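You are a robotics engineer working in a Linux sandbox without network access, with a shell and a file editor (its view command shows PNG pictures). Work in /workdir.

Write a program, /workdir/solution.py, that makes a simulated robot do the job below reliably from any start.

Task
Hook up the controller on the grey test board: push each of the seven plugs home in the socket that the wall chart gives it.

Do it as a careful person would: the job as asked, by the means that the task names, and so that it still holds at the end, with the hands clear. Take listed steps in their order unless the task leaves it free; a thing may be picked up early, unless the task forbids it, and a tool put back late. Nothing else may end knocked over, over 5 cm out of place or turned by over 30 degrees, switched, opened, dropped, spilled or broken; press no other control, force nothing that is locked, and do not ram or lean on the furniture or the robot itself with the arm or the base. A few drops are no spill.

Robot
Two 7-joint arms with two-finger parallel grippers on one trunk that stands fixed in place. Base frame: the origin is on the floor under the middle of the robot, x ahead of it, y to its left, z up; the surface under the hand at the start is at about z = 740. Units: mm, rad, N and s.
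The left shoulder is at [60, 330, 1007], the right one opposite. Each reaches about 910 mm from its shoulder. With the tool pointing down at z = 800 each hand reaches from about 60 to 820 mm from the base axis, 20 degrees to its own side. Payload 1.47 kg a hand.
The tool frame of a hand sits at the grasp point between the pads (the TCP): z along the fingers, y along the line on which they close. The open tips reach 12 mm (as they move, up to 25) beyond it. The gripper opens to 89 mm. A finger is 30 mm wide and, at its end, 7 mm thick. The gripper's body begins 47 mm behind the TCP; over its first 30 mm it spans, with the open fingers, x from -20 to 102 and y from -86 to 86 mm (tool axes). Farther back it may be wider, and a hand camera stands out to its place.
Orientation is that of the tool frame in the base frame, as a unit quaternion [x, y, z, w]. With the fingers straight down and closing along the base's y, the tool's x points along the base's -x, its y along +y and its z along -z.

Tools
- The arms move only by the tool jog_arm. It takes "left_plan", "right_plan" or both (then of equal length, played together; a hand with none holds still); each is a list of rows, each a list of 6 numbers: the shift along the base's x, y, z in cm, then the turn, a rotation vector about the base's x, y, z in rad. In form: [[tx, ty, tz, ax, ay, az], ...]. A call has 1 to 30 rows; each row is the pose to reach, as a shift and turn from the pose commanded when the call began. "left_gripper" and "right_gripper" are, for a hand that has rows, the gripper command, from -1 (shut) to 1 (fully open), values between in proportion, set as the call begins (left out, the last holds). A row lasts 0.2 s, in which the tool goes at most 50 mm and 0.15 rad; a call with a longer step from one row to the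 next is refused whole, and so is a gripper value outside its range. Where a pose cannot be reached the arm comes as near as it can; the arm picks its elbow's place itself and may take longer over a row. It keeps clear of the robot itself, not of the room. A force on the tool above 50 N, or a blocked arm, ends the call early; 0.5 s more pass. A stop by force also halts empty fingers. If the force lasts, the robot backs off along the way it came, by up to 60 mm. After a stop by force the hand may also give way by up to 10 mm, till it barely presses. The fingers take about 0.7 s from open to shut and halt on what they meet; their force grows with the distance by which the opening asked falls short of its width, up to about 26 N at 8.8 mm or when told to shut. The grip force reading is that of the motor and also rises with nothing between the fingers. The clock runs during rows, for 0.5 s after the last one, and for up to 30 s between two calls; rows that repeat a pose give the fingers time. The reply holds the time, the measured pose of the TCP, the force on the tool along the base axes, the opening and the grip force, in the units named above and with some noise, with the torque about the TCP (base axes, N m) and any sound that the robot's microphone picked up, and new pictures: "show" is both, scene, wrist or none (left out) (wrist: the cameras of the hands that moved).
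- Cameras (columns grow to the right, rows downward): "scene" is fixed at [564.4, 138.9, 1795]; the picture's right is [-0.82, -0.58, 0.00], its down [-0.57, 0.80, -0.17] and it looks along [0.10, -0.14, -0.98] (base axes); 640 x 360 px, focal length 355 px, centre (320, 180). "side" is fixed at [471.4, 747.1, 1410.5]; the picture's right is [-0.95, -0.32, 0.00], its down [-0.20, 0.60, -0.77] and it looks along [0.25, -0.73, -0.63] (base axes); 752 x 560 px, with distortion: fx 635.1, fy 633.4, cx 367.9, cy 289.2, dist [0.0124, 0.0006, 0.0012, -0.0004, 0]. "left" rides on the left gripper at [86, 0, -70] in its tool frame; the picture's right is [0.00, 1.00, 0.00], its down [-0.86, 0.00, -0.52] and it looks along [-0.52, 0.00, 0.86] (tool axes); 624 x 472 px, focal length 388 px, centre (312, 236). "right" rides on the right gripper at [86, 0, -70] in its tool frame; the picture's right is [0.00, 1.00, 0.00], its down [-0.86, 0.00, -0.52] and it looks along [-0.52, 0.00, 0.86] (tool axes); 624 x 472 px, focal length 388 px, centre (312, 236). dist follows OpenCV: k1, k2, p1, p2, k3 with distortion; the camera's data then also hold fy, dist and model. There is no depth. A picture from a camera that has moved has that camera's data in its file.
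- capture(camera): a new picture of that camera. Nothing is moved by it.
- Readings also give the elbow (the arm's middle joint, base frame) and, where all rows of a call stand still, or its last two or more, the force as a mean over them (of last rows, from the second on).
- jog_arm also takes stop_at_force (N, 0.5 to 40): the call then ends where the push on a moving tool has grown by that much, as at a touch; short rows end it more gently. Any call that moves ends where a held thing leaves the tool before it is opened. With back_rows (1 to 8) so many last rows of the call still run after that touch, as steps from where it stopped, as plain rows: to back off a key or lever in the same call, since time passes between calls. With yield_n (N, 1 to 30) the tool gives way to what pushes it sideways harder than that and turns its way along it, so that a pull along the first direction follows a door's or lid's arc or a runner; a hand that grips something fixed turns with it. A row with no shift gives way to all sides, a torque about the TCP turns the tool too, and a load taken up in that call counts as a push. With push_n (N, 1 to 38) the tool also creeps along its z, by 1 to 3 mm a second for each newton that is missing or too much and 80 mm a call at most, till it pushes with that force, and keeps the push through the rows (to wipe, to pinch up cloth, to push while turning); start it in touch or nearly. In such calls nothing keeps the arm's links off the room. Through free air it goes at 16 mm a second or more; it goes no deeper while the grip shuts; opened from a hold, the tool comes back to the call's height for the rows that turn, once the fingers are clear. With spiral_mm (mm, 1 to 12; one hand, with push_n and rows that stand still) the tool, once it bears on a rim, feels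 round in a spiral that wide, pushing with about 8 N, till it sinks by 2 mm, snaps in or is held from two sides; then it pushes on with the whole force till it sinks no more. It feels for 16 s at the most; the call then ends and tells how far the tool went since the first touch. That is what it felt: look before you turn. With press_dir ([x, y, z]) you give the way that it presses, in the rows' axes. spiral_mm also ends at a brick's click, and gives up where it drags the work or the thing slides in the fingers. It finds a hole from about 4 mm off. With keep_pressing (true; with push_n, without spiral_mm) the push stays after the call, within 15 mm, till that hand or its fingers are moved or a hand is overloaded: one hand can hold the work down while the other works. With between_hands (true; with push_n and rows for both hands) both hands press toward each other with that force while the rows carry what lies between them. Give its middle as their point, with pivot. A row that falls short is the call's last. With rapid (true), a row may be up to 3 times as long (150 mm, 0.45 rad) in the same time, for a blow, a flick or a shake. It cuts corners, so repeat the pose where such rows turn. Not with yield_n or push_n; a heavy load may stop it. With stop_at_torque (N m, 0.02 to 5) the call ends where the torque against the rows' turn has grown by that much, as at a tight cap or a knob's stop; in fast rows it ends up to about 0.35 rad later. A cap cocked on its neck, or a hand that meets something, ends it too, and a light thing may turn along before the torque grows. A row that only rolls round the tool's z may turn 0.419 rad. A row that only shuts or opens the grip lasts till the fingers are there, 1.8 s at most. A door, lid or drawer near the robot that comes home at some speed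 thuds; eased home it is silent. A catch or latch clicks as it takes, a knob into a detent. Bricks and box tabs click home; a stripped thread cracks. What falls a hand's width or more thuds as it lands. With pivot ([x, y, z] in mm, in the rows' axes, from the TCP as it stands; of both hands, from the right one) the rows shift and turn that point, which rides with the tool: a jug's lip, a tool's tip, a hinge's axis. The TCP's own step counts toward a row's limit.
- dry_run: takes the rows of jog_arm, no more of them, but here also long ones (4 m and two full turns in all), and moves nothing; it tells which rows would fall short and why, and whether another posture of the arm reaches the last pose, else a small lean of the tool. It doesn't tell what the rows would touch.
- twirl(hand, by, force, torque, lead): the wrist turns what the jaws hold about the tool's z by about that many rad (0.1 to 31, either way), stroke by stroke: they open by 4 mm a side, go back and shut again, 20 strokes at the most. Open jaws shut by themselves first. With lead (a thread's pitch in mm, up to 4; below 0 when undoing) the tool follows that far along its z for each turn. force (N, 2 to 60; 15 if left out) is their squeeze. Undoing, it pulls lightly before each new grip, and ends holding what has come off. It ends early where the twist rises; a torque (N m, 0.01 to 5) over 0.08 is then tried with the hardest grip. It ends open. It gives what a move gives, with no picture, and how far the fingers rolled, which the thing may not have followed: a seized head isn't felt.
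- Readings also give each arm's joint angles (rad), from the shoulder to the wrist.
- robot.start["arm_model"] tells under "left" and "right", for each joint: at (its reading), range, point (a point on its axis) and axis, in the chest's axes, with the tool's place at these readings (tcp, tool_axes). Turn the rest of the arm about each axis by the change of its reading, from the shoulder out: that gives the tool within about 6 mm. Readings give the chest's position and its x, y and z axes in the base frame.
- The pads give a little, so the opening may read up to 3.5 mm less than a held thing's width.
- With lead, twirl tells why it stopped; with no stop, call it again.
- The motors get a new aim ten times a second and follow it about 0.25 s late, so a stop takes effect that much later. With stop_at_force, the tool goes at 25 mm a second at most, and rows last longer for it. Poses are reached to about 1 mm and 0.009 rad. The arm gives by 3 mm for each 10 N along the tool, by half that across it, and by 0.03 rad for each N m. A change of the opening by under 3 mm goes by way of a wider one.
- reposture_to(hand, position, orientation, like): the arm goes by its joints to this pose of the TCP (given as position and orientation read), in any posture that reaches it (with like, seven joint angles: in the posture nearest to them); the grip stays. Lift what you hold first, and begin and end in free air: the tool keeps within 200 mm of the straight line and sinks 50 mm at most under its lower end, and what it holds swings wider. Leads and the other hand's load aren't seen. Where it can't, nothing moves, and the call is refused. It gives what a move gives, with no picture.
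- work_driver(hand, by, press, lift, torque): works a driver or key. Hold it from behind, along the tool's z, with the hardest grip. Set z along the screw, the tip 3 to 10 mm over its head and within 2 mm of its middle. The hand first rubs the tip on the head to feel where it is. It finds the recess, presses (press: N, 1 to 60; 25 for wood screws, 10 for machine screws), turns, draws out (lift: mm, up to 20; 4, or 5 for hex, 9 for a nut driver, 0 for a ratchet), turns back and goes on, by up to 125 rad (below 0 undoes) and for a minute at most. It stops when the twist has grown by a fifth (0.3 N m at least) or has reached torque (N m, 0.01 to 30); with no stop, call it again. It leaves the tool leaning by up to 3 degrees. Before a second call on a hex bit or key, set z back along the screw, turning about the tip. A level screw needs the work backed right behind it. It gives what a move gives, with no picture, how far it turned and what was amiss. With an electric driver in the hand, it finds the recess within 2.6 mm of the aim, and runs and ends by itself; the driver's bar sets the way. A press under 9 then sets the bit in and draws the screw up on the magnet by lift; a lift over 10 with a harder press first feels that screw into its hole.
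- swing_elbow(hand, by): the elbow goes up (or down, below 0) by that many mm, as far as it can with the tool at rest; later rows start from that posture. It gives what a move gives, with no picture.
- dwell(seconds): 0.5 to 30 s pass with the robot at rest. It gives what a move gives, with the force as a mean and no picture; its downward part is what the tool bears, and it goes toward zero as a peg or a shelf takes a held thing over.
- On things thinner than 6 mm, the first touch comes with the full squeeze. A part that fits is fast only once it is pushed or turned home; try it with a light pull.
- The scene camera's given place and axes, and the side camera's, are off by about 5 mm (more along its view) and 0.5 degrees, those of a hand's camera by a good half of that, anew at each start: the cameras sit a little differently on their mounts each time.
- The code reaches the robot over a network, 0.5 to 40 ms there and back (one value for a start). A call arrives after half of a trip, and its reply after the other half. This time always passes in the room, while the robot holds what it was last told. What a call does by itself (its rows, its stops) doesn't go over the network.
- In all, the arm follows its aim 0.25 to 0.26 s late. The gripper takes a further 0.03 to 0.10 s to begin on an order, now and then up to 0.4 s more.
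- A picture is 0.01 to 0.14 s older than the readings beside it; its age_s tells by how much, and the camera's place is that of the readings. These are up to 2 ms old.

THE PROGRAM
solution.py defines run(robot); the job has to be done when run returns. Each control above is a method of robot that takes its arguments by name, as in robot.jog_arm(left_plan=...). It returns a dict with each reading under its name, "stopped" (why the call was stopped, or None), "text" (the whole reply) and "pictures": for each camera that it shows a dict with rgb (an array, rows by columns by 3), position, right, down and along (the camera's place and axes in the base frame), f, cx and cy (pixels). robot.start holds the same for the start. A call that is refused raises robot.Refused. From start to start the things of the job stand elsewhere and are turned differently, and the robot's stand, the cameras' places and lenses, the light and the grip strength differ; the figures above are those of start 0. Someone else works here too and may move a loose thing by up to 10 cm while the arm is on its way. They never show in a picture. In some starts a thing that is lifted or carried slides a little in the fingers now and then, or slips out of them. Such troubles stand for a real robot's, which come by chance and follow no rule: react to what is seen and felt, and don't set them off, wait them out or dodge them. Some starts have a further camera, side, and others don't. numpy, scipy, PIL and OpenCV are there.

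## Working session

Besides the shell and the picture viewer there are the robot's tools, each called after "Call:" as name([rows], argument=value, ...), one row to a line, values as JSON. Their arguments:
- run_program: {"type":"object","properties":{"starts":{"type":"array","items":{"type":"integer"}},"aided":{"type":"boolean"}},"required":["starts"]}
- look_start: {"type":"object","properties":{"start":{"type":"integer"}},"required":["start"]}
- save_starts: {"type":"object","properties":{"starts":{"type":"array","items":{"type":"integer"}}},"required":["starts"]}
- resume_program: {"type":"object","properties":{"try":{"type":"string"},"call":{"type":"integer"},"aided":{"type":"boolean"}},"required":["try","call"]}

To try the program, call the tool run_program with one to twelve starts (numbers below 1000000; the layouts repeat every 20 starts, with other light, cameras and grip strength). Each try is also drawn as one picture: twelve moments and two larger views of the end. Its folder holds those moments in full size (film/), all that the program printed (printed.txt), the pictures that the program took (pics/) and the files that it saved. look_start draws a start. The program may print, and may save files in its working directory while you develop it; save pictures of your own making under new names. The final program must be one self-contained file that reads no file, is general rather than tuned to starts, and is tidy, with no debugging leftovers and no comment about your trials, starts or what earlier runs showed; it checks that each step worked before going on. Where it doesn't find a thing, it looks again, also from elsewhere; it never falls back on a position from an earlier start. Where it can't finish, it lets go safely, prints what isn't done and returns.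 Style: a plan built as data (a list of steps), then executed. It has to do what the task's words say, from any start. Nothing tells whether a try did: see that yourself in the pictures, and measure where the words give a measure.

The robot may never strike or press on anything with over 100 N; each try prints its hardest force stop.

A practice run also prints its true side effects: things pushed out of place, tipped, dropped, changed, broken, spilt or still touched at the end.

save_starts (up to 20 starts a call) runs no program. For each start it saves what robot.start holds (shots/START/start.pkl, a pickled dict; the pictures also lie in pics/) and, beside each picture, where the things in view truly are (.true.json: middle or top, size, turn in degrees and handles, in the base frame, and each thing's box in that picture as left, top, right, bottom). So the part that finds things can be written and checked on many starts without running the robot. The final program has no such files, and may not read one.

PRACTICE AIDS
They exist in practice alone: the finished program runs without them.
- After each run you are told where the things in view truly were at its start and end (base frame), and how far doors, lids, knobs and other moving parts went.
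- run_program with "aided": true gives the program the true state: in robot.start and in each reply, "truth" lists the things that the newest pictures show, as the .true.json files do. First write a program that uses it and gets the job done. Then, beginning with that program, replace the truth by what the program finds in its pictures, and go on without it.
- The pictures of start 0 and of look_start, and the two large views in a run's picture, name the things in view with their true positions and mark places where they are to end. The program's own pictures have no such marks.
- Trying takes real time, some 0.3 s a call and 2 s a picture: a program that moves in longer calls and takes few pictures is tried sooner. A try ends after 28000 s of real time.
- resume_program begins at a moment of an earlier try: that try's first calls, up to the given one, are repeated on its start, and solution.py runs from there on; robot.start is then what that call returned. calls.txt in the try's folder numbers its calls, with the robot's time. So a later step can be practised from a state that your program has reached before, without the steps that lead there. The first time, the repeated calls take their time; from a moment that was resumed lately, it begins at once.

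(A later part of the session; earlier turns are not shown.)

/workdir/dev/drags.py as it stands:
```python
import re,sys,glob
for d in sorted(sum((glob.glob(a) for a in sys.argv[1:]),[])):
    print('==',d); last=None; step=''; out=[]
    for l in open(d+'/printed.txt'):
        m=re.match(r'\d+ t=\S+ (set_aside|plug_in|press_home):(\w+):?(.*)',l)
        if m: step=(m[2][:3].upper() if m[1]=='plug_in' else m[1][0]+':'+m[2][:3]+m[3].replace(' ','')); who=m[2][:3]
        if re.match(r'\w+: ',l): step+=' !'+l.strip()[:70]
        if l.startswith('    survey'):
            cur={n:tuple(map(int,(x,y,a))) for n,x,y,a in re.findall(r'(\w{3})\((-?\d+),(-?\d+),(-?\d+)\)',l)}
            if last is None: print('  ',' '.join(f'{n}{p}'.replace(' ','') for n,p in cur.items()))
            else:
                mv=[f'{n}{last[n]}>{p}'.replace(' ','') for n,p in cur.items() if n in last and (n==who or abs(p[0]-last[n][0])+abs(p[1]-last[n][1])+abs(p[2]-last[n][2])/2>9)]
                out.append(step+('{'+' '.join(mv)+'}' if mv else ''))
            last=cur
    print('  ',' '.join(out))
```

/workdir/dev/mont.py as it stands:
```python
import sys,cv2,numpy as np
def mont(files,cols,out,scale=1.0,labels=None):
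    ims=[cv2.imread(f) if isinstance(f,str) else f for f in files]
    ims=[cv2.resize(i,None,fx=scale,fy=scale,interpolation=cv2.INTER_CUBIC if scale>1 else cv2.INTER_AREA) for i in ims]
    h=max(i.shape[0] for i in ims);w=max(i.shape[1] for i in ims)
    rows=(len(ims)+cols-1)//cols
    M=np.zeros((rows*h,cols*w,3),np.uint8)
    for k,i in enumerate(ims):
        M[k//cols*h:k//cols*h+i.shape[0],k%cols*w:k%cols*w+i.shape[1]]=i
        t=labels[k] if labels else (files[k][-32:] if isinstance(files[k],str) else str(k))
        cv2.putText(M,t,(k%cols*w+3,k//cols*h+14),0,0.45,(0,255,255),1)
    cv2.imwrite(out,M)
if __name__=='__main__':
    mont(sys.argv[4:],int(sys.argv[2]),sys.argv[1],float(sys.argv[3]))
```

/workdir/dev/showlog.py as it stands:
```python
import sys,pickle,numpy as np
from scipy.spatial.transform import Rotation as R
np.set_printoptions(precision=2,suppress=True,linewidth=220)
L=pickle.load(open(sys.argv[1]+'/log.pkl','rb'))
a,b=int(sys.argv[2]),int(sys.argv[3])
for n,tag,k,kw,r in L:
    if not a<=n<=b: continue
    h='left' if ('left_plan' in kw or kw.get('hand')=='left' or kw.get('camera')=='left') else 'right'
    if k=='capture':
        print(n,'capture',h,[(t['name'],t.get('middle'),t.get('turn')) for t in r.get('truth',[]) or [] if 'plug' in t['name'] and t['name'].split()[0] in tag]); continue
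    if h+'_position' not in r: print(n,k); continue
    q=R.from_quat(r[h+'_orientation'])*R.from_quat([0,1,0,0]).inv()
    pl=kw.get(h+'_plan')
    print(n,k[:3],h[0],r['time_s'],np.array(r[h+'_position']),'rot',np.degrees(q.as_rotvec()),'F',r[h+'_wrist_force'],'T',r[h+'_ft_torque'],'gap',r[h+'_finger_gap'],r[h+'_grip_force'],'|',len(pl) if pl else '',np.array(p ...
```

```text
    push 180 True [14.4 -0.5  0.4] snap  | [14.1 -0.4  0.2]  
    survey 182 home ['bla', 'blu', 'gre', 'ora', 'pur', 'red', 'yel'] unl {} 
182 t=317.6 inspect:None
    seat red -9.5
    seat yellow -9.3
    seat green -9.5
    seat black -9.5
    seat blue -9.0
    seat orange -8.5
    seat purple -9.3
    survey 186 home ['bla', 'blu', 'gre', 'ora', 'pur', 'red', 'yel'] unl {} 
186 t=321.0 park:left
188 t=323.6 park:right
All seven plugs are home.
cpu 33

start 105: the program ran to its end; ended at 337 s after 198 calls; force stops 0; side effects: none; picture: runs/012_start105/film.png
truly, at the start (base frame, mm): red lead middle [621.0, 216.0, 749.0]; red lead plug middle [573.0, 172.0, 751.0], turned -91.0 degrees; yellow lead middle [540.0, 201.0, 751.0]; yellow lead plug middle [563.0, 118.0, 751.0], turned -89.0 degrees; green lead middle [501.0, 182.0, 750.0]; green lead plug middle [568.0, 70.0, 750.0], turned -95.0 degrees; purple lead middle [518.0, -97.0, 750.0]; purple lead plug middle [619.0, 21.0, 750.0], turned -79.0 degrees; blue lead middle [532.0, -128.0, 748.0]; blue lead plug middle [559.0, -12.0, 750.0], turned -82.0 degrees; orange lead middle [579.0, -150.0, 752.0]; orange lead plug middle [596.0, -61.0, 750.0], turned -98.0 degrees; black lead middle [657.0, -165.0, 751.0]; black lead plug middle [636.0, -150.0, 750.0], turned -85.0 degrees; lithium cell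 middle [533.0, -377.0, 775.0], turned -90.0 degrees; lithium cell middle [599.0, -377.0, 775.0], turned -90.0 degrees
truly, at the end (base frame, mm): red lead middle [653.0, 204.0, 754.0]; red lead plug middle [689.0, 132.0, 765.0], turned -90.0 degrees; yellow lead middle [598.0, 169.0, 756.0]; yellow lead plug middle [689.0, 86.0, 765.0], turned -90.0 degrees; green lead middle [554.0, 211.0, 756.0]; green lead plug middle [689.0, 178.0, 765.0], turned -90.0 degrees; purple lead middle [556.0, -98.0, 754.0]; purple lead plug middle [689.0, -6.0, 765.0], turned -90.0 degrees; blue lead middle [578.0, -148.0, 752.0]; blue lead plug middle [689.0, -98.0, 765.0], turned -90.0 degrees; orange lead middle [638.0, -88.0, 756.0]; orange lead plug middle [689.0, 40.0, 765.0], turned -90.0 degrees; black lead middle [676.0, -103.0, 756.0]; black lead plug middle [689.0, -52.0, 765.0], turned -90.0 degrees; yellow nut driver middle [558.0, 463.0, 809.0], turned -90.0 degrees; lithium cell middle [533.0, -377.0, 775.0], turned -90.0 degrees
ght=2.8, draw=np.int64(0)) [-101.04 -103.15   -8.18]
    held 96 left gap 13.9 in_hand [-8.48  0.   21.5 ] tipz 2.2
    survey 102 home ['gre', 'red', 'yel'] unl {} bla(-63,-192,5) blu(-140,-55,15) ora(-131,-164,-20) pur(-79,-21,11)
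    PLAN plug_in:black:6 set_aside:purple:[-125, 0, 0] plug_in:orange:4 plug_in:blue:7 plug_in:purple:5 inspect:None
102 t=177.2 plug_in:black:6
    grip 108 Grip(entry=-11, along=-11, height=2.8, draw=np.int64(0)) [ -62.89 -189.95    5.2 ]
    held 112 right gap 17.4 in_hand [-10.04   0.    22.87] tipz 3.6
    sight 114 [ 1.17 -0.69  0.  ]
    push 119 True [13.6 -1.6 -0.7] snap  | [13.3 -1.5 -0.9]  
    survey 121 home ['bla', 'gre', 'red', 'yel'] unl {} blu(-140,-54,15) ora(-130,-162,-20) pur(-79,-19,11)
121 t=210.0 set_aside:purple:[-125, 0, 0]
    grip 123 Grip(entry=-11, along=-11, height=2.8, draw=np.int64(0)) [-79.73 -19.53  10.51]
    held 127 right gap 14.1 in_hand [-10.76   0.    21.43] tipz 2.1
    survey 133 home ['bla', 'gre', 'red', 'yel'] unl {} blu(-140,-54,14) ora(-130,-162,-21) pur(-123,1,16)
133 t=229.2 plug_in:orange:4
    grip 139 Grip(entry=-11, along=-11, height=2.8, draw=np.int64(0)) [-130.68 -163.16  -20.7 ]
    held 143 left gap 14.0 in_hand [-10.78   0.    21.58] tipz 2.3
    sight 145 [ 0.43  0.05 -0.  ]
    push 150 True [15.9 -0.2  0.6] snap  | [15.6 -0.1  0.3]  
    survey 152 home ['bla', 'gre', 'ora', 'red', 'yel'] unl {} blu(-140,-55,14) pur(-124,-1,17)
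152 t=264.1 plug_in:blue:7
    grip 158 Grip(entry=-11, along=-11, height=2.8, draw=np.int64(0)) [-140.64  -53.38   14.43]
    held 162 right gap 13.9 in_hand [-12.24   0.    21.79] tipz 2.5
    sight 164 [ 0.42 -1.11 -0.  ]
    push 169 True [16.4 -0.1  1.2] snap  | [16.1  0.   0.9]  
    survey 171 home ['bla', 'blu', 'gre', 'ora', 'red', 'yel'] unl {} pur(-124,1,17)
171 t=296.9 plug_in:purple:5
    grip 173 Grip(entry=-11, along=-11, height=2.8, draw=np.int64(0)) [-124.02    1.2    17.15]
    held 177 right gap 13.9 in_hand [-11.56   0.    21.47] tipz 2.2
    sight 179 [ 0.51 -1.53 -0.  ]
    push 184 True [15.6  1.4  1.4] snap  | [15.5  1.4  1.4]  
    survey 186 home ['bla', 'blu', 'gre', 'ora', 'pur', 'red', 'yel'] unl {} 
186 t=323.0 inspect:None
    seat blue -9.0
    seat green -9.3
    seat red -9.2
    seat yellow -9.0
    seat black -9.8
    seat orange -9.0
    seat purple -9.2
    survey 194 home ['bla', 'blu', 'gre', 'ora', 'pur', 'red', 'yel'] unl {} 
194 t=331.5 park:left
196 t=335.6 park:right
All seven plugs are home.
cpu 32

start 106: the program ran to its end; ended at 338 s after 193 calls; force stops 0; side effects: none; picture: runs/012_start106/film.png
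truly, at the start (base frame, mm): red lead middle [622.0, 117.0, 749.0]; red lead plug middle [579.0, 74.0, 751.0], turned -89.0 degrees; yellow lead middle [553.0, 105.0, 751.0]; yellow lead plug middle [604.0, 27.0, 751.0], turned -91.0 degrees; green lead middle [488.0, 93.0, 749.0]; green lead plug middle [553.0, -12.0, 750.0], turned -99.0 degrees; purple lead middle [526.0, -186.0, 750.0]; purple lead plug middle [618.0, -59.0, 750.0], turned -89.0 degrees; blue lead middle [552.0, -222.0, 747.0]; blue lead plug middle [613.0, -109.0, 750.0], turned -79.0 degrees; orange lead middle [587.0, -258.0, 752.0]; orange lead plug middle [632.0, -199.0, 750.0], turned -102.0 degrees; black lead middle [655.0, -264.0, 751.0]; black lead plug middle [626.0, -244.0, 750.0], turned -86.0 degrees; yellow nut driver middle [558.0, 363.0, 809.0], turned -90.0 degrees; lithium cell middle [533.0, -477.0, 775.0], turned -90.0 degrees
truly, at the end (base frame, mm): red lead middle [653.0, 101.0, 755.0]; red lead plug middle [689.0, 32.0, 766.0], turned -89.0 degrees; yellow lead middle [598.0, 68.0, 756.0]; yellow lead plug middle [689.0, -14.0, 765.0], turned -90.0 degrees; green lead middle [554.0, 110.0, 758.0]; green lead plug middle [689.0, 78.0, 765.0], turned -90.0 degrees; purple lead middle [555.0, -199.0, 754.0]; purple lead plug middle [689.0, -106.0, 765.0], turned -90.0 degrees; blue lead middle [579.0, -246.0, 751.0]; blue lead plug middle [689.0, -198.0, 765.0], turned -90.0 degrees; orange lead middle [635.0, -184.0, 764.0]; orange lead plug middle [689.0, -60.0, 765.0], turned -90.0 degrees; black lead middle [674.0, -209.0, 755.0]; black lead plug middle [689.0, -152.0, 765.0], turned -90.0 degrees; yellow nut driver middle [558.0, 363.0, 809.0], turned -90.0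 degrees; lithium cell middle [533.0, -477.0, 775.0], turned -90.0 degrees
t64(0)) [-165.71   95.39  -26.77]
    held 100 left gap 21.7 in_hand [-10.21   0.    20.3 ] tipz 2.0
    sight 102 [-0.31  0.13 -0.  ]
    push 107 True [15.  -0.3 -0.1] snap  | [14.9 -0.2 -0.3]  
    survey 109 home ['gre', 'red', 'yel'] unl {} bla(-73,-182,4) blu(-86,-48,9) ora(-67,-138,-11) pur(-81,2,2)
109 t=194.1 set_aside:orange:[-125, -162, 0]
    grip 115 Grip(entry=-11, along=-11, height=2.8, draw=np.int64(0)) [ -66.52 -138.78  -11.27]
    held 119 right gap 14.2 in_hand [-10.42   0.    22.49] tipz 3.1
    survey 125 home ['gre', 'red', 'yel'] unl {} bla(-72,-184,4) blu(-86,-51,16) ora(-118,-157,0) pur(-80,0,2)
125 t=221.5 plug_in:black:6
    grip 127 Grip(entry=-11, along=-11, height=2.8, draw=np.int64(0)) [ -71.63 -183.8     4.12]
    held 131 right gap 17.2 in_hand [-10.99   0.    21.92] tipz 2.5
    sight 133 [0.69 0.94 0.  ]
    push 138 True [15.2  0.5  1.5] snap  | [14.9  0.6  1.3]  
    survey 140 home ['bla', 'gre', 'red', 'yel'] unl {} blu(-87,-52,16) ora(-119,-157,-0) pur(-81,-0,1)
140 t=249.2 plug_in:blue:7
    grip 142 Grip(entry=-11, along=-11, height=2.8, draw=np.int64(0)) [-86.89 -51.11  17.42]
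    held 146 right gap 13.7 in_hand [-10.78   0.    21.89] tipz 2.5
    sight 148 [0.32 1.18 0.  ]
    push 153 True [14.9  1.3  0.6] snap  | [14.7  1.1  0.3]  
    survey 155 home ['bla', 'blu', 'gre', 'red', 'yel'] unl {} ora(-101,-148,1) pur(-81,0,2)
    PLAN plug_in:purple:5 plug_in:orange:4 inspect:None
155 t=276.1 plug_in:purple:5
    grip 157 Grip(entry=-11, along=-11, height=2.8, draw=np.int64(0)) [-80.4    0.55   1.16]
    held 161 right gap 14.1 in_hand [-10.94   0.    22.59] tipz 3.2
    sight 163 [0.99 0.92 0.  ]
    push 168 True [15.9  0.4  0.1] snap  | [15.8  0.3  0. ]  
    survey 170 home ['bla', 'blu', 'gre', 'pur', 'red', 'yel'] unl {} ora(-101,-148,1)
170 t=302.4 plug_in:orange:4
    grip 172 Grip(entry=-8, along=-8, height=6.5, draw=np.int64(0)) [ -99.99 -147.19    1.12]
    held 176 right gap 13.9 in_hand [-7.15  0.   25.81] tipz 6.4
    sight 178 [ 0.17  1.36 -0.  ]
    push 183 True [15.8  0.2  1.2] snap  | [15.5  0.   0.9]  
    survey 185 home ['bla', 'blu', 'gre', 'ora', 'pur', 'red', 'yel'] unl {} 
185 t=329.5 inspect:None
    seat yellow -9.2
    seat black -9.5
    seat orange -8.8
    seat blue -9.0
    seat purple -9.0
    seat green -9.0
    seat red -8.8
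    survey 189 home ['bla', 'blu', 'gre', 'ora', 'pur', 'red', 'yel'] unl {} 
189 t=333.1 park:right
191 t=336.3 park:left
All seven plugs are home.
cpu 33

start 111: the program ran to its end; ended at 359 s after 204 calls; force stops 0; side effects: none; picture: runs/012_start111/film.png
truly, at the start (base frame, mm): red lead middle [623.0, 219.0, 749.0]; red lead plug middle [588.0, 186.0, 751.0], turned -78.0 degrees; yellow lead middle [549.0, 209.0, 751.0]; yellow lead plug middle [596.0, 133.0, 751.0], turned -93.0 degrees; green lead middle [515.0, 186.0, 750.0]; green lead plug middle [605.0, 85.0, 750.0], turned -97.0 degrees; purple lead middle [507.0, -95.0, 750.0]; purple lead plug middle [593.0, 32.0, 750.0], turned -81.0 degrees; blue lead middle [542.0, -134.0, 747.0]; blue lead plug middle [595.0, -32.0, 750.0], turned -90.0 degrees; orange lead middle [572.0, -165.0, 752.0]; orange lead plug middle [583.0, -96.0, 750.0], turned -96.0 degrees; black lead middle [664.0, -170.0, 751.0]; black lead plug middle [659.0, -150.0, 750.0], turned -83.0 degrees; yellow nut driver middle [558.0, 463.0, 809.0], turned -90.0 degrees; lithium cell middle [533.0, -377.0, 775.0], turned -90.0 degrees
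truly, at the end (base frame, mm): red lead middle [653.0, 199.0, 754.0]; red lead plug middle [689.0, 132.0, 765.0], turned -90.0 degrees; yellow lead middle [598.0, 168.0, 755.0]; yellow lead plug middle [689.0, 86.0, 765.0], turned -90.0 degrees; green lead middle [559.0, 207.0, 756.0]; green lead plug middle [689.0, 178.0, 765.0], turned -90.0 degrees; purple lead middle [555.0, -99.0, 753.0]; purple lead plug middle [689.0, -6.0, 765.0], turned -90.0 degrees; blue lead middle [578.0, -149.0, 750.0]; blue lead plug middle [689.0, -98.0, 765.0], turned -90.0 degrees; orange lead middle [636.0, -84.0, 764.0]; orange lead plug middle [689.0, 40.0, 765.0], turned -90.0 degrees; black lead middle [674.0, -108.0, 758.0]; black lead plug middle [689.0, -52.0, 765.0], turned -90.0 degrees; yellow nut driver middle [558.0, 463.0, 809.0], turned -90.0 degrees; lithium cell middle [533.0, -377.0, 775.0], turned -90.0 degrees
   held 106 left gap 21.9 in_hand [-11.55   0.    20.79] tipz 2.4
    sight 108 [-0.07 -0.27 -0.  ]
    push 113 True [16.  -0.4  0. ] snap  | [15.7 -0.3 -0.3]  
    survey 115 home ['gre', 'red', 'yel'] unl {} bla(-38,-190,6) blu(-102,-72,-0) ora(-115,-136,-6) pur(-105,-8,9)
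115 t=208.3 set_aside:orange:[-125, -175, 0]
    grip 117 Grip(entry=-8, along=-8, height=2.8, draw=np.int64(0)) [-114.48 -135.43   -6.26]
    held 121 left gap 14.0 in_hand [-6.17  0.   20.5 ] tipz 1.1
    survey 127 home ['gre', 'red', 'yel'] unl {} bla(-39,-189,7) blu(-103,-71,-1) ora(-125,-173,-17) pur(-105,-8,9)
127 t=227.9 plug_in:blue:7
    grip 133 Grip(entry=-11, along=-11, height=2.8, draw=np.int64(0)) [-103.56  -71.48    0.37]
    held 137 right gap 14.1 in_hand [-10.04   0.    21.02] tipz 1.7
    sight 139 [-0.06 -0.87 -0.  ]
    push 144 True [15.   0.5 -0.9] snap  | [14.7  0.4 -1.1]  
    survey 146 home ['blu', 'gre', 'red', 'yel'] unl {} bla(-39,-190,6) ora(-113,-170,-25) pur(-106,-8,9)
    PLAN plug_in:purple:5 plug_in:black:6 plug_in:orange:4 inspect:None
146 t=260.7 plug_in:purple:5
    grip 148 Grip(entry=-11, along=-11, height=2.8, draw=np.int64(0)) [-105.91   -8.15    9.14]
    held 152 right gap 14.0 in_hand [-10.83   0.    20.92] tipz 1.6
    sight 154 [ 0.01  0.15 -0.  ]
    push 159 True [16.7  0.   0.9] snap  | [16.5 -0.1  0.7]  
    survey 161 home ['blu', 'gre', 'pur', 'red', 'yel'] unl {} bla(-39,-190,7) ora(-108,-168,-30)
161 t=286.6 plug_in:black:6
    grip 163 Grip(entry=-11, along=-11, height=2.8, draw=np.int64(0)) [ -39.01 -189.86    6.94]
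    held 167 right gap 17.2 in_hand [-11.14   0.    22.3 ] tipz 3.0
    sight 169 [ 0.81  0.24 -0.  ]
    push 174 True [16.1 -0.5  0.2] snap  | [15.7 -0.6 -0.2]  
    survey 176 home ['bla', 'blu', 'gre', 'pur', 'red', 'yel'] unl {} ora(-107,-168,-30)
176 t=314.0 plug_in:orange:4
    grip 182 Grip(entry=5, along=-11, height=6.5, draw=5) [-106.07 -167.4   -28.94]
    held 187 left gap 14.2 in_hand [-12.34   0.    24.92] tipz 5.5
    sight 189 [-0.75 -0.71 -0.  ]
    push 194 True [15.1 -0.4  0.1] snap  | [14.9 -0.4 -0.2]  
    survey 196 home ['bla', 'blu', 'gre', 'ora', 'pur', 'red', 'yel'] unl {} 
196 t=351.3 inspect:None
    seat blue -9.5
    seat red -9.5
    seat green -9.0
    seat purple -9.2
    seat black -9.5
    seat yellow -9.5
    seat orange -8.5
    survey 200 home ['bla', 'blu', 'gre', 'ora', 'pur', 'red', 'yel'] unl {} 
200 t=354.7 park:left
202 t=357.2 park:right
All seven plugs are home.
cpu 37

start 117: the program ran to its end; ended at 341 s after 199 calls; force stops 0; side effects: none; picture: runs/012_start117/film.png
truly, at the start (base frame, mm): red lead middle [636.0, 271.0, 749.0]; red lead plug middle [643.0, 233.0, 751.0], turned -78.0 degrees; yellow lead middle [540.0, 273.0, 751.0]; yellow lead plug middle [571.0, 197.0, 751.0], turned -96.0 degrees; green lead middle [503.0, 245.0, 750.0]; green lead plug middle [592.0, 161.0, 750.0], turned -91.0 degrees; purple lead middle [499.0, -37.0, 750.0]; purple lead plug middle [553.0, 102.0, 750.0], turned -87.0 degrees; blue lead middle [554.0, -56.0, 747.0]; blue lead plug middle [599.0, 68.0, 750.0], turned -90.0 degrees; orange lead middle [594.0, -97.0, 752.0]; orange lead plug middle [643.0, -17.0, 750.0], turned -94.0 degrees; black lead middle [663.0, -117.0, 751.0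]; black lead plug middle [657.0, -94.0, 750.0], turned -85.0 degrees; lithium cell middle [533.0, -327.0, 775.0], turned -90.0 degrees; lithium cell middle [599.0, -327.0, 775.0], turned -90.0 degrees
truly, at the end (base frame, mm): red lead middle [652.0, 244.0, 753.0]; red lead plug middle [689.0, 182.0, 765.0], turned -90.0 degrees; yellow lead middle [598.0, 218.0, 756.0]; yellow lead plug middle [689.0, 136.0, 765.0], turned -90.0 degrees; green lead middle [554.0, 261.0, 755.0]; green lead plug middle [689.0, 228.0, 765.0], turned -90.0 degrees; purple lead middle [555.0, -50.0, 754.0]; purple lead plug middle [689.0, 44.0, 765.0], turned -90.0 degrees; blue lead middle [578.0, -100.0, 751.0]; blue lead plug middle [689.0, -48.0, 765.0], turned -90.0 degrees; orange lead middle [637.0, -37.0, 756.0]; orange lead plug middle [689.0, 90.0, 765.0], turned -90.0 degrees; black lead middle [675.0, -57.0, 756.0]; black lead plug middle [689.0, -2.0, 765.0], turned -90.0 degrees; lithium cell middle [533.0, -327.0, 775.0], turned -90.0 degrees; lithium cell middle [533.0, -391.0, 775.0], turned -90.0 degrees
 left gap 14.1 in_hand [-10.44   0.    21.58] tipz 2.5
    survey 108 home ['red', 'yel'] unl {} bla(-40,-184,-3) blu(-99,-22,0) gre(-161,61,-7) ora(-86,-62,19) pur(-144,12,3)
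    PLAN plug_in:black:6 plug_in:blue:7 plug_in:orange:4 plug_in:purple:5 plug_in:green:1 inspect:None
108 t=184.7 plug_in:black:6
    grip 114 Grip(entry=-11, along=-11, height=2.8, draw=np.int64(0)) [ -40.46 -183.66   -2.07]
    held 118 right gap 17.5 in_hand [-11.52   0.    23.  ] tipz 3.7
    sight 120 [-0.4   0.36 -0.  ]
    push 125 True [16.6  0.3 -0.4] snap  | [16.3  0.4 -0.7]  
    survey 127 home ['bla', 'red', 'yel'] unl {} blu(-100,-22,-0) gre(-162,61,-8) ora(-87,-62,19) pur(-145,12,4)
127 t=218.3 plug_in:blue:7
    grip 129 Grip(entry=-11, along=-11, height=2.8, draw=np.int64(0)) [-99.13 -21.14   0.41]
    held 133 right gap 13.8 in_hand [-11.3    0.    22.93] tipz 3.7
    sight 135 [ 0.02  0.07 -0.  ]
    push 140 True [17.2 -0.7  0.8] snap  | [17.1 -0.7  0.6]  
    survey 142 home ['bla', 'blu', 'red', 'yel'] unl {} gre(-161,61,-7) ora(-86,-62,19) pur(-145,12,4)
142 t=245.3 plug_in:orange:4
    grip 148 Grip(entry=-11, along=-11, height=2.8, draw=np.int64(0)) [-85.73 -61.84  18.87]
    held 152 left gap 13.9 in_hand [-11.     0.    22.68] tipz 3.6
    sight 154 [-0.56  0.37 -0.  ]
    push 159 True [16.   0.2  0.3] snap  | [15.7  0.4  0. ]  
    survey 161 home ['bla', 'blu', 'ora', 'red', 'yel'] unl {} gre(-160,61,-8) pur(-144,12,3)
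161 t=278.5 plug_in:purple:5
    grip 163 Grip(entry=-11, along=-11, height=2.8, draw=np.int64(0)) [-144.07   11.91    2.82]
    held 167 left gap 14.1 in_hand [-11.    0.   23.1] tipz 4.0
    sight 169 [ 0.01  0.1  -0.  ]
    push 174 True [15.9  0.9  1.3] snap  | [15.6  0.9  1.1]  
    survey 176 home ['bla', 'blu', 'ora', 'pur', 'red', 'yel'] unl {} gre(-161,61,-8)
176 t=305.2 plug_in:green:1
    grip 178 Grip(entry=-11, along=-11, height=2.8, draw=np.int64(0)) [-160.56   61.67   -7.7 ]
    held 182 left gap 14.0 in_hand [-9.98  0.   21.5 ] tipz 2.4
    sight 184 [ 0.54  0.51 -0.  ]
    push 189 True [15.4  0.1  1.5] snap  | [15.2  0.2  1.3]  
    survey 191 home ['bla', 'blu', 'gre', 'ora', 'pur', 'red', 'yel'] unl {} 
191 t=331.8 inspect:None
    seat green -9.0
    seat red -9.3
    seat yellow -9.3
    seat black -9.5
    seat blue -9.0
    seat orange -8.7
    seat purple -9.0
    survey 195 home ['bla', 'blu', 'gre', 'ora', 'pur', 'red', 'yel'] unl {} 
195 t=334.9 park:left
197 t=339.1 park:right
All seven plugs are home.
cpu 37
```

```bash
cd /workdir && python dev/drags.py 'runs/012*' | cut -c1-700 | fold -w 220; grep -h "STOP\|heard" runs/012*/printed.txt | cut -c1-150; grep -v "search\|sight\|held\|push" runs/012_start116/printed.txt | sed -n 7,62p | cut -c1-210
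```

```text
== runs/012_start101
   bla(-37,-170,3) blu(-116,-57,10) gre(-83,40,-8) ora(-82,-94,-10) pur(-100,-9,12) red(-85,175,11) yel(-67,103,-2)
   s:yel[-125,88,0]{yel(-67,103,-2)>(-118,85,-26)} RED GRE YEL s:ora[-125,-175,0]{ora(-82,-93,-10)>(-125,-171,-19)} BLA{ora(-125,-171,-19)>(-128,-166,-16)} BLU{ora(-128,-166,-16)>(-95,-159,-26)} PUR ORA ORA
== runs/012_start102
   bla(-107,-168,6) blu(-75,-27,-1) gre(-97,64,-11) ora(-126,-103,-4) pur(-133,-14,9) red(-125,181,3) yel(-93,125,1)
   s:yel[-138,125,0]{yel(-93,125,1)>(-127,116,-15)} RED s:gre[-150,50,0]{gre(-98,64,-11)>(-150,46,-19)} YEL GRE BLA s:ora[-112,-88,0]{ora(-126,-103,-3)>(-112,-88,-1)} BLU ORA PUR PUR
== runs/012_start105
   bla(-63,-190,5) blu(-140,-52,7) gre(-130,30,-5) ora(-102,-101,-9) pur(-80,-20,10) red(-125,132,-2) yel(-135,78,3)
   RED GRE YEL s:ora[-125,-162,0]{ora(-102,-103,-9)>(-131,-164,-20)} BLA s:pur[-125,0,0]{pur(-79,-19,11)>(-123,1,16)} ORA BLU PUR PUR
== runs/012_start106
   bla(-72,-184,4) blu(-86,-49,10) gre(-146,48,-7) ora(-67,-139,-11) pur(-81,0,1) red(-120,134,1) yel(-95,86,-2)
   s:yel[-175,100,0]{yel(-95,86,-2)>(-166,94,-29)} RED GRE YEL s:ora[-125,-162,0]{ora(-67,-138,-11)>(-118,-157,0)} BLA BLU{ora(-119,-157,0)>(-101,-148,1)} PUR ORA ORA
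== runs/012_start109
   bla(-96,-188,9) blu(-94,-57,9) gre(-133,36,-5) ora(-117,-137,-5) pur(-124,-23,2) red(-131,160,9) yel(-107,104,3)
   s:yel[-138,100,0]{yel(-107,104,3)>(-135,97,-10)} RED YEL GRE BLA s:blu[-125,-62,0]{blu(-95,-57,9)>(-124,-61,6)} ORA BLU PUR PUR
== runs/012_start110
   bla(-98,-187,0) blu(-85,-50,0) gre(-101,41,-4) ora(-69,-138,-8) pur(-83,-17,8) red(-95,133,-1) yel(-102,86,-7)
   s:yel[-125,88,0]{yel(-102,86,-7)>(-120,86,-13)} RED GRE YEL s:ora[-125,-100,0]{ora(-69,-139,-7)>(-119,-99,19)} BLA BLU{ora(-120,-99,19)>(-87,-122,23)} PUR ORA !plug_in: the fingers could not slide up to the orange plu
g{ora(-87,-122,23)>(-79,-131,13)} s:bla[-125,-88,0]{bla(-64,-90,25)>(-111,-85,14) ora(-79,-131,13)>(-76,-132,0)} ORA !plug_in: a finger met something beside the orange plug{ora(-76,-132,0)>(-77,-132,7)} ORA !plug_in: the
 orange plug is not where it was{ora(-77,-132,7)>(-77,-132,10)} ORA !plug_in: the orange plug is not where it was{ora(-77,-132,10)>(-77,-131,-2)} ORA !plug_in: the orange plug is not where it was{ora(-77,-131,-2)>(-77,-1
31,-3)} ORA !plug_in: the orange plug is
== runs/012_start111
   bla(-39,-190,6) blu(-104,-72,0) gre(-94,46,-5) ora(-116,-136,-7) pur(-106,-8,9) red(-110,145,12) yel(-102,93,-2)
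   s:yel[-150,88,0]{yel(-102,93,-2)>(-143,85,-22)} RED GRE{yel(-143,85,-22)>(-108,118,0)} YEL{yel(-108,118,0)>(-180,112,-34)} YEL s:ora[-125,-175,0]{ora(-115,-136,-6)>(-125,-173,-17)} BLU{ora(-125,-173,-17)>(-113,-170,-2
5)} PUR{ora(-113,-170,-25)>(-108,-168,-30)} BLA ORA ORA
== runs/012_start113
   bla(-96,-172,8) blu(-134,-54,0) gre(-104,63,-15) ora(-118,-111,3) pur(-96,-18,7) red(-58,167,5) yel(-59,112,-5)
   s:gre[-150,50,0]{gre(-104,63,-15)>(-148,47,-22)} YEL RED GRE BLA s:pur[-125,-12,0]{pur(-96,-19,8)>(-123,-13,5)} ORA BLU PUR PUR
== runs/012_start114
   bla(-100,-157,-1) blu(-114,-58,-3) gre(-150,30,-7) ora(-103,-91,-2) pur(-110,-3,2) red(-130,138,3) yel(-74,108,-4)
   s:yel[-125,88,0]{yel(-74,108,-4)>(-120,84,-29)} RED !plug_in: the red plug would not go into socket 2{red(-130,137,3)>(-133,129,-20)} BLA BLU ORA PUR RED YEL !plug_in: the left hand did not get there (stopped in row 1
0 (left hand{yel(-121,84,-29)>(-103,86,-21)} YEL GRE GRE
== runs/012_start115
   bla(-111,-164,4) blu(-136,-60,2) gre(-154,63,2) ora(-126,-115,-11) pur(-78,-24,5) red(-117,147,2) yel(-75,81,4)
   s:yel[-175,112,0]{yel(-75,81,4)>(-160,88,-30)} RED GRE{gre(-153,63,0)>(-196,62,-6) yel(-160,88,-30)>(-148,91,-23)} GRE YEL BLA s:pur[-125,-12,0]{pur(-77,-25,5)>(-123,-13,8)} ORA BLU PUR PUR
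== runs/012_start116
   bla(-99,-176,3) blu(-133,-63,8) gre(-90,49,-6) ora(-76,-87,-6) pur(-73,-13,0) red(-115,139,2) yel(-97,94,-6)
   s:yel[-150,88,0]{yel(-97,94,-6)>(-146,84,-27)} RED GRE{yel(-146,84,-27)>(-103,124,-11)} YEL{yel(-103,124,-11)>(-174,132,-23)} YEL{gre(-52,151,32)>(-46,160,37) yel(-174,132,-23)>(-128,115,-17)} YEL{gre(-46,160,37)>(-67
,156,22) yel(-128,115,-17)>(-158,118,-21)} YEL !plug_in: the yellow plug is not where it was{yel(-158,118,-21)>(-158,118,-22)} s:ora[-125,-112,0]{ora(-75,-88,-6)>(-124,-113,-2)} BLA s:pur[-125,0,0]{pur(-73,-14,0)>(-126,0
,1)} ORA BLU PUR YEL !plug_in: the yellow plug is not where it was{yel(-158,119,-22)>(-158,118,-21)} YEL !plug_in: the yellow plug is not where it was{yel(-158,118,-21)>(-158,118,-22)} YEL !plug_in: the yellow plug is no
t where it was{yel(-158,118,-22)>(-158,1
== runs/012_start117
   bla(-41,-184,5) blu(-100,-21,1) gre(-107,71,1) ora(-56,-107,-4) pur(-145,12,4) red(-56,142,13) yel(-127,107,-6)
   s:gre[-162,62,0] !set_aside: a finger met something beside the green plug{gre(-107,71,1)>(-106,71,1)} s:gre[-162,62,0]{gre(-106,71,1)>(-161,62,-7)} YEL RED s:ora[-88,-62,0]{ora(-56,-107,-4)>(-86,-62,19)} BLA BLU ORA P
UR GRE GRE
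      heard 176 pop
      STOP 178 stopped in row 10 (left hand): the held thing left the tool; the commanded pose is now the measured one
      heard 95 pop
39 t=60.6 survey:None
    survey 41 home [] unl {} bla(-99,-176,3) blu(-133,-63,8) gre(-90,49,-6) ora(-76,-87,-6) pur(-73,-13,-0) red(-115,139,2) yel(-97,94,-6)
    PLAN set_aside:yellow:[-150, 88, 0] plug_in:red:2 plug_in:green:1 plug_in:yellow:3 set_aside:orange:[-125, -112, 0] plug_in:black:6 set_aside:purple:[-125, 0, 0] plug_in:orange:4 plug_in:blue:7 plug_in:purp
41 t=62.8 set_aside:yellow:[-150, 88, 0]
    grip 47 Grip(entry=-11, along=-11, height=2.8, draw=np.int64(0)) [-95.82  93.01  -5.42]
    survey 57 home [] unl {} bla(-98,-177,3) blu(-133,-64,9) gre(-90,47,-2) ora(-75,-87,-6) pur(-72,-13,-1) red(-114,139,3) yel(-146,84,-27)
    PLAN plug_in:red:2 plug_in:green:1 plug_in:yellow:3 set_aside:orange:[-125, -112, 0] plug_in:black:6 set_aside:purple:[-125, 0, 0] plug_in:orange:4 plug_in:blue:7 plug_in:purple:5 inspect:None
57 t=93.1 plug_in:red:2
    grip 59 Grip(entry=-11, along=-11, height=2.8, draw=np.int64(0)) [-114.17  138.94    2.65]
    survey 72 home ['red'] unl {} bla(-98,-177,3) blu(-133,-64,8) gre(-90,47,-2) ora(-75,-88,-6) pur(-72,-14,0) yel(-146,84,-27)
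72 t=120.1 plug_in:green:1
    grip 74 Grip(entry=-11, along=-11, height=2.8, draw=np.int64(0)) [-90.03  47.21  -3.35]
    survey 87 home ['gre', 'red'] unl {} bla(-99,-177,3) blu(-133,-64,9) ora(-75,-87,-6) pur(-73,-13,-0) yel(-103,124,-11)
    PLAN plug_in:yellow:3 set_aside:orange:[-125, -125, 0] plug_in:black:6 set_aside:purple:[-125, 0, 0] plug_in:orange:4 plug_in:blue:7 plug_in:purple:5 inspect:None
87 t=147.7 plug_in:yellow:3
    grip 89 Grip(entry=-75, along=-15, height=6.5, draw=-80) [-102.47  124.28   -7.69]
      heard 95 pop
    survey 100 home ['red'] unl {} bla(-98,-177,3) blu(-133,-63,10) gre(-52,151,32) ora(-75,-87,-6) pur(-72,-14,1) yel(-174,132,-23)
    PLAN plug_in:yellow:3 plug_in:green:1 set_aside:orange:[-125, -112, 0] plug_in:black:6 set_aside:purple:[-125, 0, 0] plug_in:orange:4 plug_in:blue:7 plug_in:purple:5 inspect:None
100 t=171.8 plug_in:yellow:3
    grip 102 Grip(entry=65, along=-11, height=6.5, draw=65) [-173.43  132.19  -19.45]
    survey 113 home ['red'] unl {} bla(-99,-177,3) blu(-133,-64,8) gre(-46,160,37) ora(-75,-88,-6) pur(-73,-14,0) yel(-128,115,-17)
    PLAN plug_in:yellow:3 plug_in:green:1 set_aside:orange:[-125, -112, 0] plug_in:black:6 set_aside:purple:[-125, 0, 0] plug_in:orange:4 plug_in:blue:7 plug_in:purple:5 inspect:None
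113 t=196.8 plug_in:yellow:3
    grip 115 Grip(entry=-8, along=-8, height=2.8, draw=np.int64(-35)) [-127.99  115.57  -16.05]
    survey 125 home ['red'] unl {} bla(-99,-177,3) blu(-133,-63,9) gre(-67,156,22) ora(-75,-87,-6) pur(-73,-13,-0) yel(-158,118,-21)
    PLAN plug_in:yellow:3 plug_in:green:1 set_aside:orange:[-125, -112, 0] plug_in:black:6 set_aside:purple:[-125, 0, 0] plug_in:orange:4 plug_in:blue:7 plug_in:purple:5 inspect:None
125 t=216.7 plug_in:yellow:3
plug_in: the yellow plug is not where it was
127 t=222.4 let_go:left
    survey 129 home ['red'] unl {} bla(-99,-177,3) blu(-133,-64,9) gre(-67,156,24) ora(-75,-88,-6) pur(-73,-14,1) yel(-158,118,-22)
    PLAN set_aside:orange:[-125, -112, 0] plug_in:black:6 set_aside:purple:[-125, 0, 0] plug_in:orange:4 plug_in:blue:7 plug_in:purple:5 plug_in:yellow:3 plug_in:green:1 inspect:None
129 t=224.7 set_aside:orange:[-125, -112, 0]
    grip 131 Grip(entry=-11, along=-11, height=2.8, draw=np.int64(0)) [-75.15 -87.2   -5.61]
    survey 141 home ['red'] unl {} bla(-100,-180,13) blu(-133,-64,8) gre(-67,156,23) ora(-124,-113,-2) pur(-73,-14,0) yel(-158,118,-22)
141 t=247.5 plug_in:black:6
    grip 143 Grip(entry=-11, along=-11, height=2.8, draw=np.int64(0)) [-100.45 -179.28   12.74]
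    survey 156 home ['bla', 'red'] unl {} blu(-133,-64,7) gre(-67,156,23) ora(-124,-112,1) pur(-73,-14,0) yel(-158,118,-21)
156 t=274.8 set_aside:purple:[-125, 0, 0]
    grip 158 Grip(entry=-11, along=-11, height=2.8, draw=np.int64(0)) [-71.71 -13.09  -0.37]
    survey 168 home ['bla', 'red'] unl {} blu(-133,-63,9) gre(-66,157,24) ora(-123,-112,0) pur(-126,0,1) yel(-158,118,-22)
168 t=294.2 plug_in:orange:4
    grip 170 Grip(entry=-11, along=-11, height=2.8, draw=np.int64(0)) [-123.7  -111.71    0.9 ]
    survey 183 home ['bla', 'ora', 'red'] unl {} blu(-133,-63,8) gre(-68,156,22) pur(-126,0,0) yel(-158,118,-21)
183 t=321.6 plug_in:blue:7
    grip 189 Grip(entry=-11, along=-11, height=2.8, draw=np.int64(0)) [-132.78  -63.06    8.95]
    survey 202 home ['bla', 'blu', 'ora', 'red'] unl {} gre(-67,157,23) pur(-125,1,5) yel(-158,119,-21)
202 t=355.2 plug_in:purple:5
    grip 208 Grip(entry=-11, along=-11, height=2.8, draw=np.int64(0)) [-125.18    0.68    4.12]
    survey 221 home ['bla', 'blu', 'ora', 'pur', 'red'] unl {} gre(-66,157,22) yel(-158,119,-22)
221 t=386.9 plug_in:yellow:3
plug_in: the yellow plug is not where it was
223 t=389.4 let_go:left
    survey 225 home ['bla', 'blu', 'ora', 'pur', 'red'] unl {} gre(-67,156,22) yel(-158,118,-21)
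    PLAN plug_in:yellow:3 plug_in:green:1 inspect:None
225 t=391.7 plug_in:yellow:3
```

```bash
cd /workdir && grep "STOP\|heard" runs/012*/printed.txt | cut -c1-120; grep -v search runs/012_start114/printed.txt | sed -n 10,28p | cut -c1-170; python dev/showlog.py runs/012_start114 61 70 | cut -c1-230; python dev/showlog.py runs/012_start114 176 180 | cut -c1-230; grep -v "search\|sight\|held\|push" runs/012_start110/printed.txt | sed -n 24,44p | cut -c1-170
```

```text
runs/012_start110/printed.txt:      heard 176 pop
runs/012_start114/printed.txt:      STOP 178 stopped in row 10 (left hand): the held thing left the tool; the commanded 
runs/012_start116/printed.txt:      heard 95 pop
41 t=63.8 set_aside:yellow:[-125, 88, 0]
    grip 47 Grip(entry=-11, along=-11, height=2.8, draw=np.int64(0)) [-74.96 107.62  -3.49]
    held 51 left gap 22.1 in_hand [-10.86   0.    21.1 ] tipz 2.8
    survey 57 home [] unl {} bla(-100,-158,-0) blu(-114,-58,-2) gre(-150,29,-9) ora(-103,-92,-1) pur(-111,-3,1) red(-130,137,3) yel(-120,84,-29)
    PLAN plug_in:red:2 plug_in:yellow:3 plug_in:green:1 plug_in:black:6 plug_in:blue:7 plug_in:orange:4 plug_in:purple:5 inspect:None
57 t=94.1 plug_in:red:2
    grip 59 Grip(entry=-11, along=-11, height=2.8, draw=np.int64(0)) [-130.16  136.99    3.32]
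    held 63 left gap 21.9 in_hand [-10.16   0.    19.78] tipz 1.5
    sight 65 [0.   0.26 0.  ]
    push 68 False [ 8.6 -0.9 -2.3]   | [ 0.1 -1.4 -5. ]  nostop
    push 71 False [10.1 -0.9 -3.6]   | [ 3.2 -2.4 -5.1]  nostop
    push 74 False [10.2 -0.7 -0.4]   | [ 4.6 -2.2 -1.2]  nostop
    push 77 False [ 8.1 -1.8 -4.3]   | [ 1.1 -3.6 -7.6]  nostop
    push 80 False [ 9.9 -0.3 -0.1]   | [ 4.2 -0.8 -0.6]  nostop
plug_in: the red plug would not go into socket 2
85 t=167.0 let_go:left
    survey 88 home [] unl {} bla(-100,-158,0) blu(-114,-58,-1) gre(-150,29,-8) ora(-102,-92,-1) pur(-111,-4,1) red(-133,129,-20) yel(-120,84,-29)
    PLAN plug_in:black:6 plug_in:blue:7 plug_in:orange:4 plug_in:purple:5 plug_in:red:2 plug_in:yellow:3 plug_in:green:1 inspect:None
88 t=170.2 plug_in:black:6
61 jog l 102.7 [555.6 177.8 805.7] rot [0.11 0.11 2.98] F [0.6, -0.1, -0.5] T [0.0, -0.01, 0.01] gap 31.6 0.0 | 5 [  0.34   0.32 -64.73] {}  
62 jog l 105.7 [558.3 178.1 770.5] rot [0.11 0.11 3.09] F [-0.8, -0.3, -0.1] T [-0.03, 0.01, 0.01] gap 31.6 0.1 | 12 [  0.7   -0.04 -34.55] {'stop_at_force': 4}  
63 jog l 107.2 [558.2 178.1 770.7] rot [0.11 0.11 3.44] F [0.5, 0.2, -0.7] T [0.0, 0.01, 0.0] gap 21.9 27.6 | 3 [0. 0. 0.] {'left_gripper': -1.0}  
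64 jog l 111.0 [648.9 132.5 782.5] rot [ 0.   -0.11  0.11] F [-0.1, -0.4, 0.5] T [0.0, 0.01, 0.02] gap 21.9 27.7 | 16 [ 89.1  -45.49  11.85] {}  
65 capture left [('red lead plug', None, None)]
66 jog l 112.6 [662.8 132.3 782.9] rot [ 0.   -0.11  0.11] F [0.0, -0.4, 0.4] T [0.01, 0.0, 0.01] gap 21.9 27.6 | 5 [16.    0.28  0.8 ] {}  
67 jog l 116.5 [671.4 131.4 780.6] rot [0.34 1.72 0.11] F [-1.7, 0.0, 0.1] T [-0.01, 0.04, 0.04] gap 21.9 27.6 | 27 [32.    0.04  0.  ] {'stop_at_force': 22} stopped in row 17 (left hand): 
68 jog l 120.2 [662.9 130.9 777.9] rot [0.23 1.6  0.11] F [-0.2, -0.8, 0.4] T [0.0, -0.04, -0.01] gap 21.9 28.0 | 16 [-9.   -1.11 -2.96] {'stop_at_force': 10}  
69 jog l 121.3 [662.8 131.1 782.3] rot [0.34 1.6  0.11] F [0.3, 0.7, -0.1] T [0.0, 0.04, -0.02] gap 21.9 28.1 | 3 [1.03 1.22 5.11] {}  
70 jog l 125.5 [672.9 130.2 778.7] rot [0.46 3.44 0.11] F [-0.8, 0.4, -0.8] T [0.0, 0.0, 0.02] gap 21.9 27.5 | 27 [32.    0.04  0.  ] {'stop_at_force': 24} stopped in row 18 (left hand): 
176 jog l 329.2 [569.  131.1 771.6] rot [ -0.23   0.   -28.6 ] F [-0.2, 0.3, -0.5] T [0.0, -0.01, 0.01] gap 31.0 0.0 | 12 [ -0.42   0.43 -35.23] {'stop_at_force': 4}  
177 jog l 330.5 [569.  131.2 771.7] rot [ -0.23   0.   -28.6 ] F [1.1, -0.7, 0.2] T [-0.02, 0.0, -0.02] gap 22.1 28.3 | 3 [0. 0. 0.] {'left_gripper': -1.0}  
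178 jog l 333.1 [619.2 102.5 816.5] rot [  0.11   0.23 -10.1 ] F [-0.2, -1.0, -1.1] T [0.03, -0.07, 0.02] gap 0.0 22.8 | 15 [ 77.14 -44.15  12.89] {} stopped in row 10 (left hand): 
179 jog l 334.4 [619.2 104.  816.7] rot [  0.11   0.23 -10.1 ] F [0.4, 0.0, 0.3] T [0.0, 0.0, -0.01] gap 20.9 0.0 | 3 [0. 0. 0.] {'left_gripper': -0.53}  
180 jog l 335.7 [620.9 103.5 890.2] rot [  0.11   0.23 -10.1 ] F [0.1, -0.1, -0.1] T [0.01, -0.02, -0.02] gap 20.9 0.0 | 4 [ 0.    0.   72.51] {}  
    survey 122 home ['gre', 'red', 'yel'] unl {} bla(-98,-186,-2) blu(-85,-51,2) ora(-119,-99,19) pur(-83,-17,7)
    PLAN plug_in:black:6 plug_in:blue:7 set_aside:purple:[-125, -12, 0] plug_in:orange:4 plug_in:purple:5 inspect:None
122 t=203.6 plug_in:black:6
    grip 124 Grip(entry=-11, along=-11, height=6.5, draw=np.int64(0)) [ -98.06 -184.36   -0.27]
    survey 137 home ['bla', 'gre', 'red', 'yel'] unl {} blu(-85,-50,2) ora(-120,-99,19) pur(-83,-17,8)
137 t=231.3 plug_in:blue:7
    grip 139 Grip(entry=-11, along=-11, height=2.8, draw=np.int64(0)) [-85.08 -49.98   2.58]
    survey 153 home ['bla', 'blu', 'gre', 'red', 'yel'] unl {} ora(-87,-122,23) pur(-83,-16,7)
    PLAN plug_in:purple:5 plug_in:orange:4 inspect:None
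153 t=258.5 plug_in:purple:5
    grip 155 Grip(entry=-11, along=-11, height=2.8, draw=np.int64(0)) [-82.72 -16.03   8.  ]
    survey 168 home ['bla', 'blu', 'gre', 'pur', 'red', 'yel'] unl {} ora(-87,-122,23)
168 t=284.2 plug_in:orange:4
    grip 170 Grip(entry=35, along=-11, height=6.5, draw=35) [ -87.06 -122.77   22.16]
plug_in: the fingers could not slide up to the orange plug
174 t=295.5 let_go:right
      heard 176 pop
    survey 178 home ['blu', 'gre', 'pur', 'red', 'yel'] unl {} bla(-64,-90,25) ora(-79,-131,13)
    PLAN set_aside:black:[-125, -88, 0] plug_in:orange:4 plug_in:black:6 inspect:None
178 t=300.5 set_aside:black:[-125, -88, 0]
    grip 180 Grip(entry=-11, along=-11, height=2.8, draw=np.int64(0)) [-63.46 -89.95  24.63]
```

```bash
cd /workdir && python dev/mont.py /tmp/m.png 3 0.85 runs/012_start114/c065*.jpg runs/012_start114/c164*.jpg runs/012_start114/c088*.jpg runs/012_start116/c072*.jpg runs/012_start116/c087*.jpg runs/012_start116/c223*.jpg runs/012_start110/c137*.jpg runs/012_start110/c153*.jpg runs/012_start110/c203*.jpg
```

```text
(no output)
```

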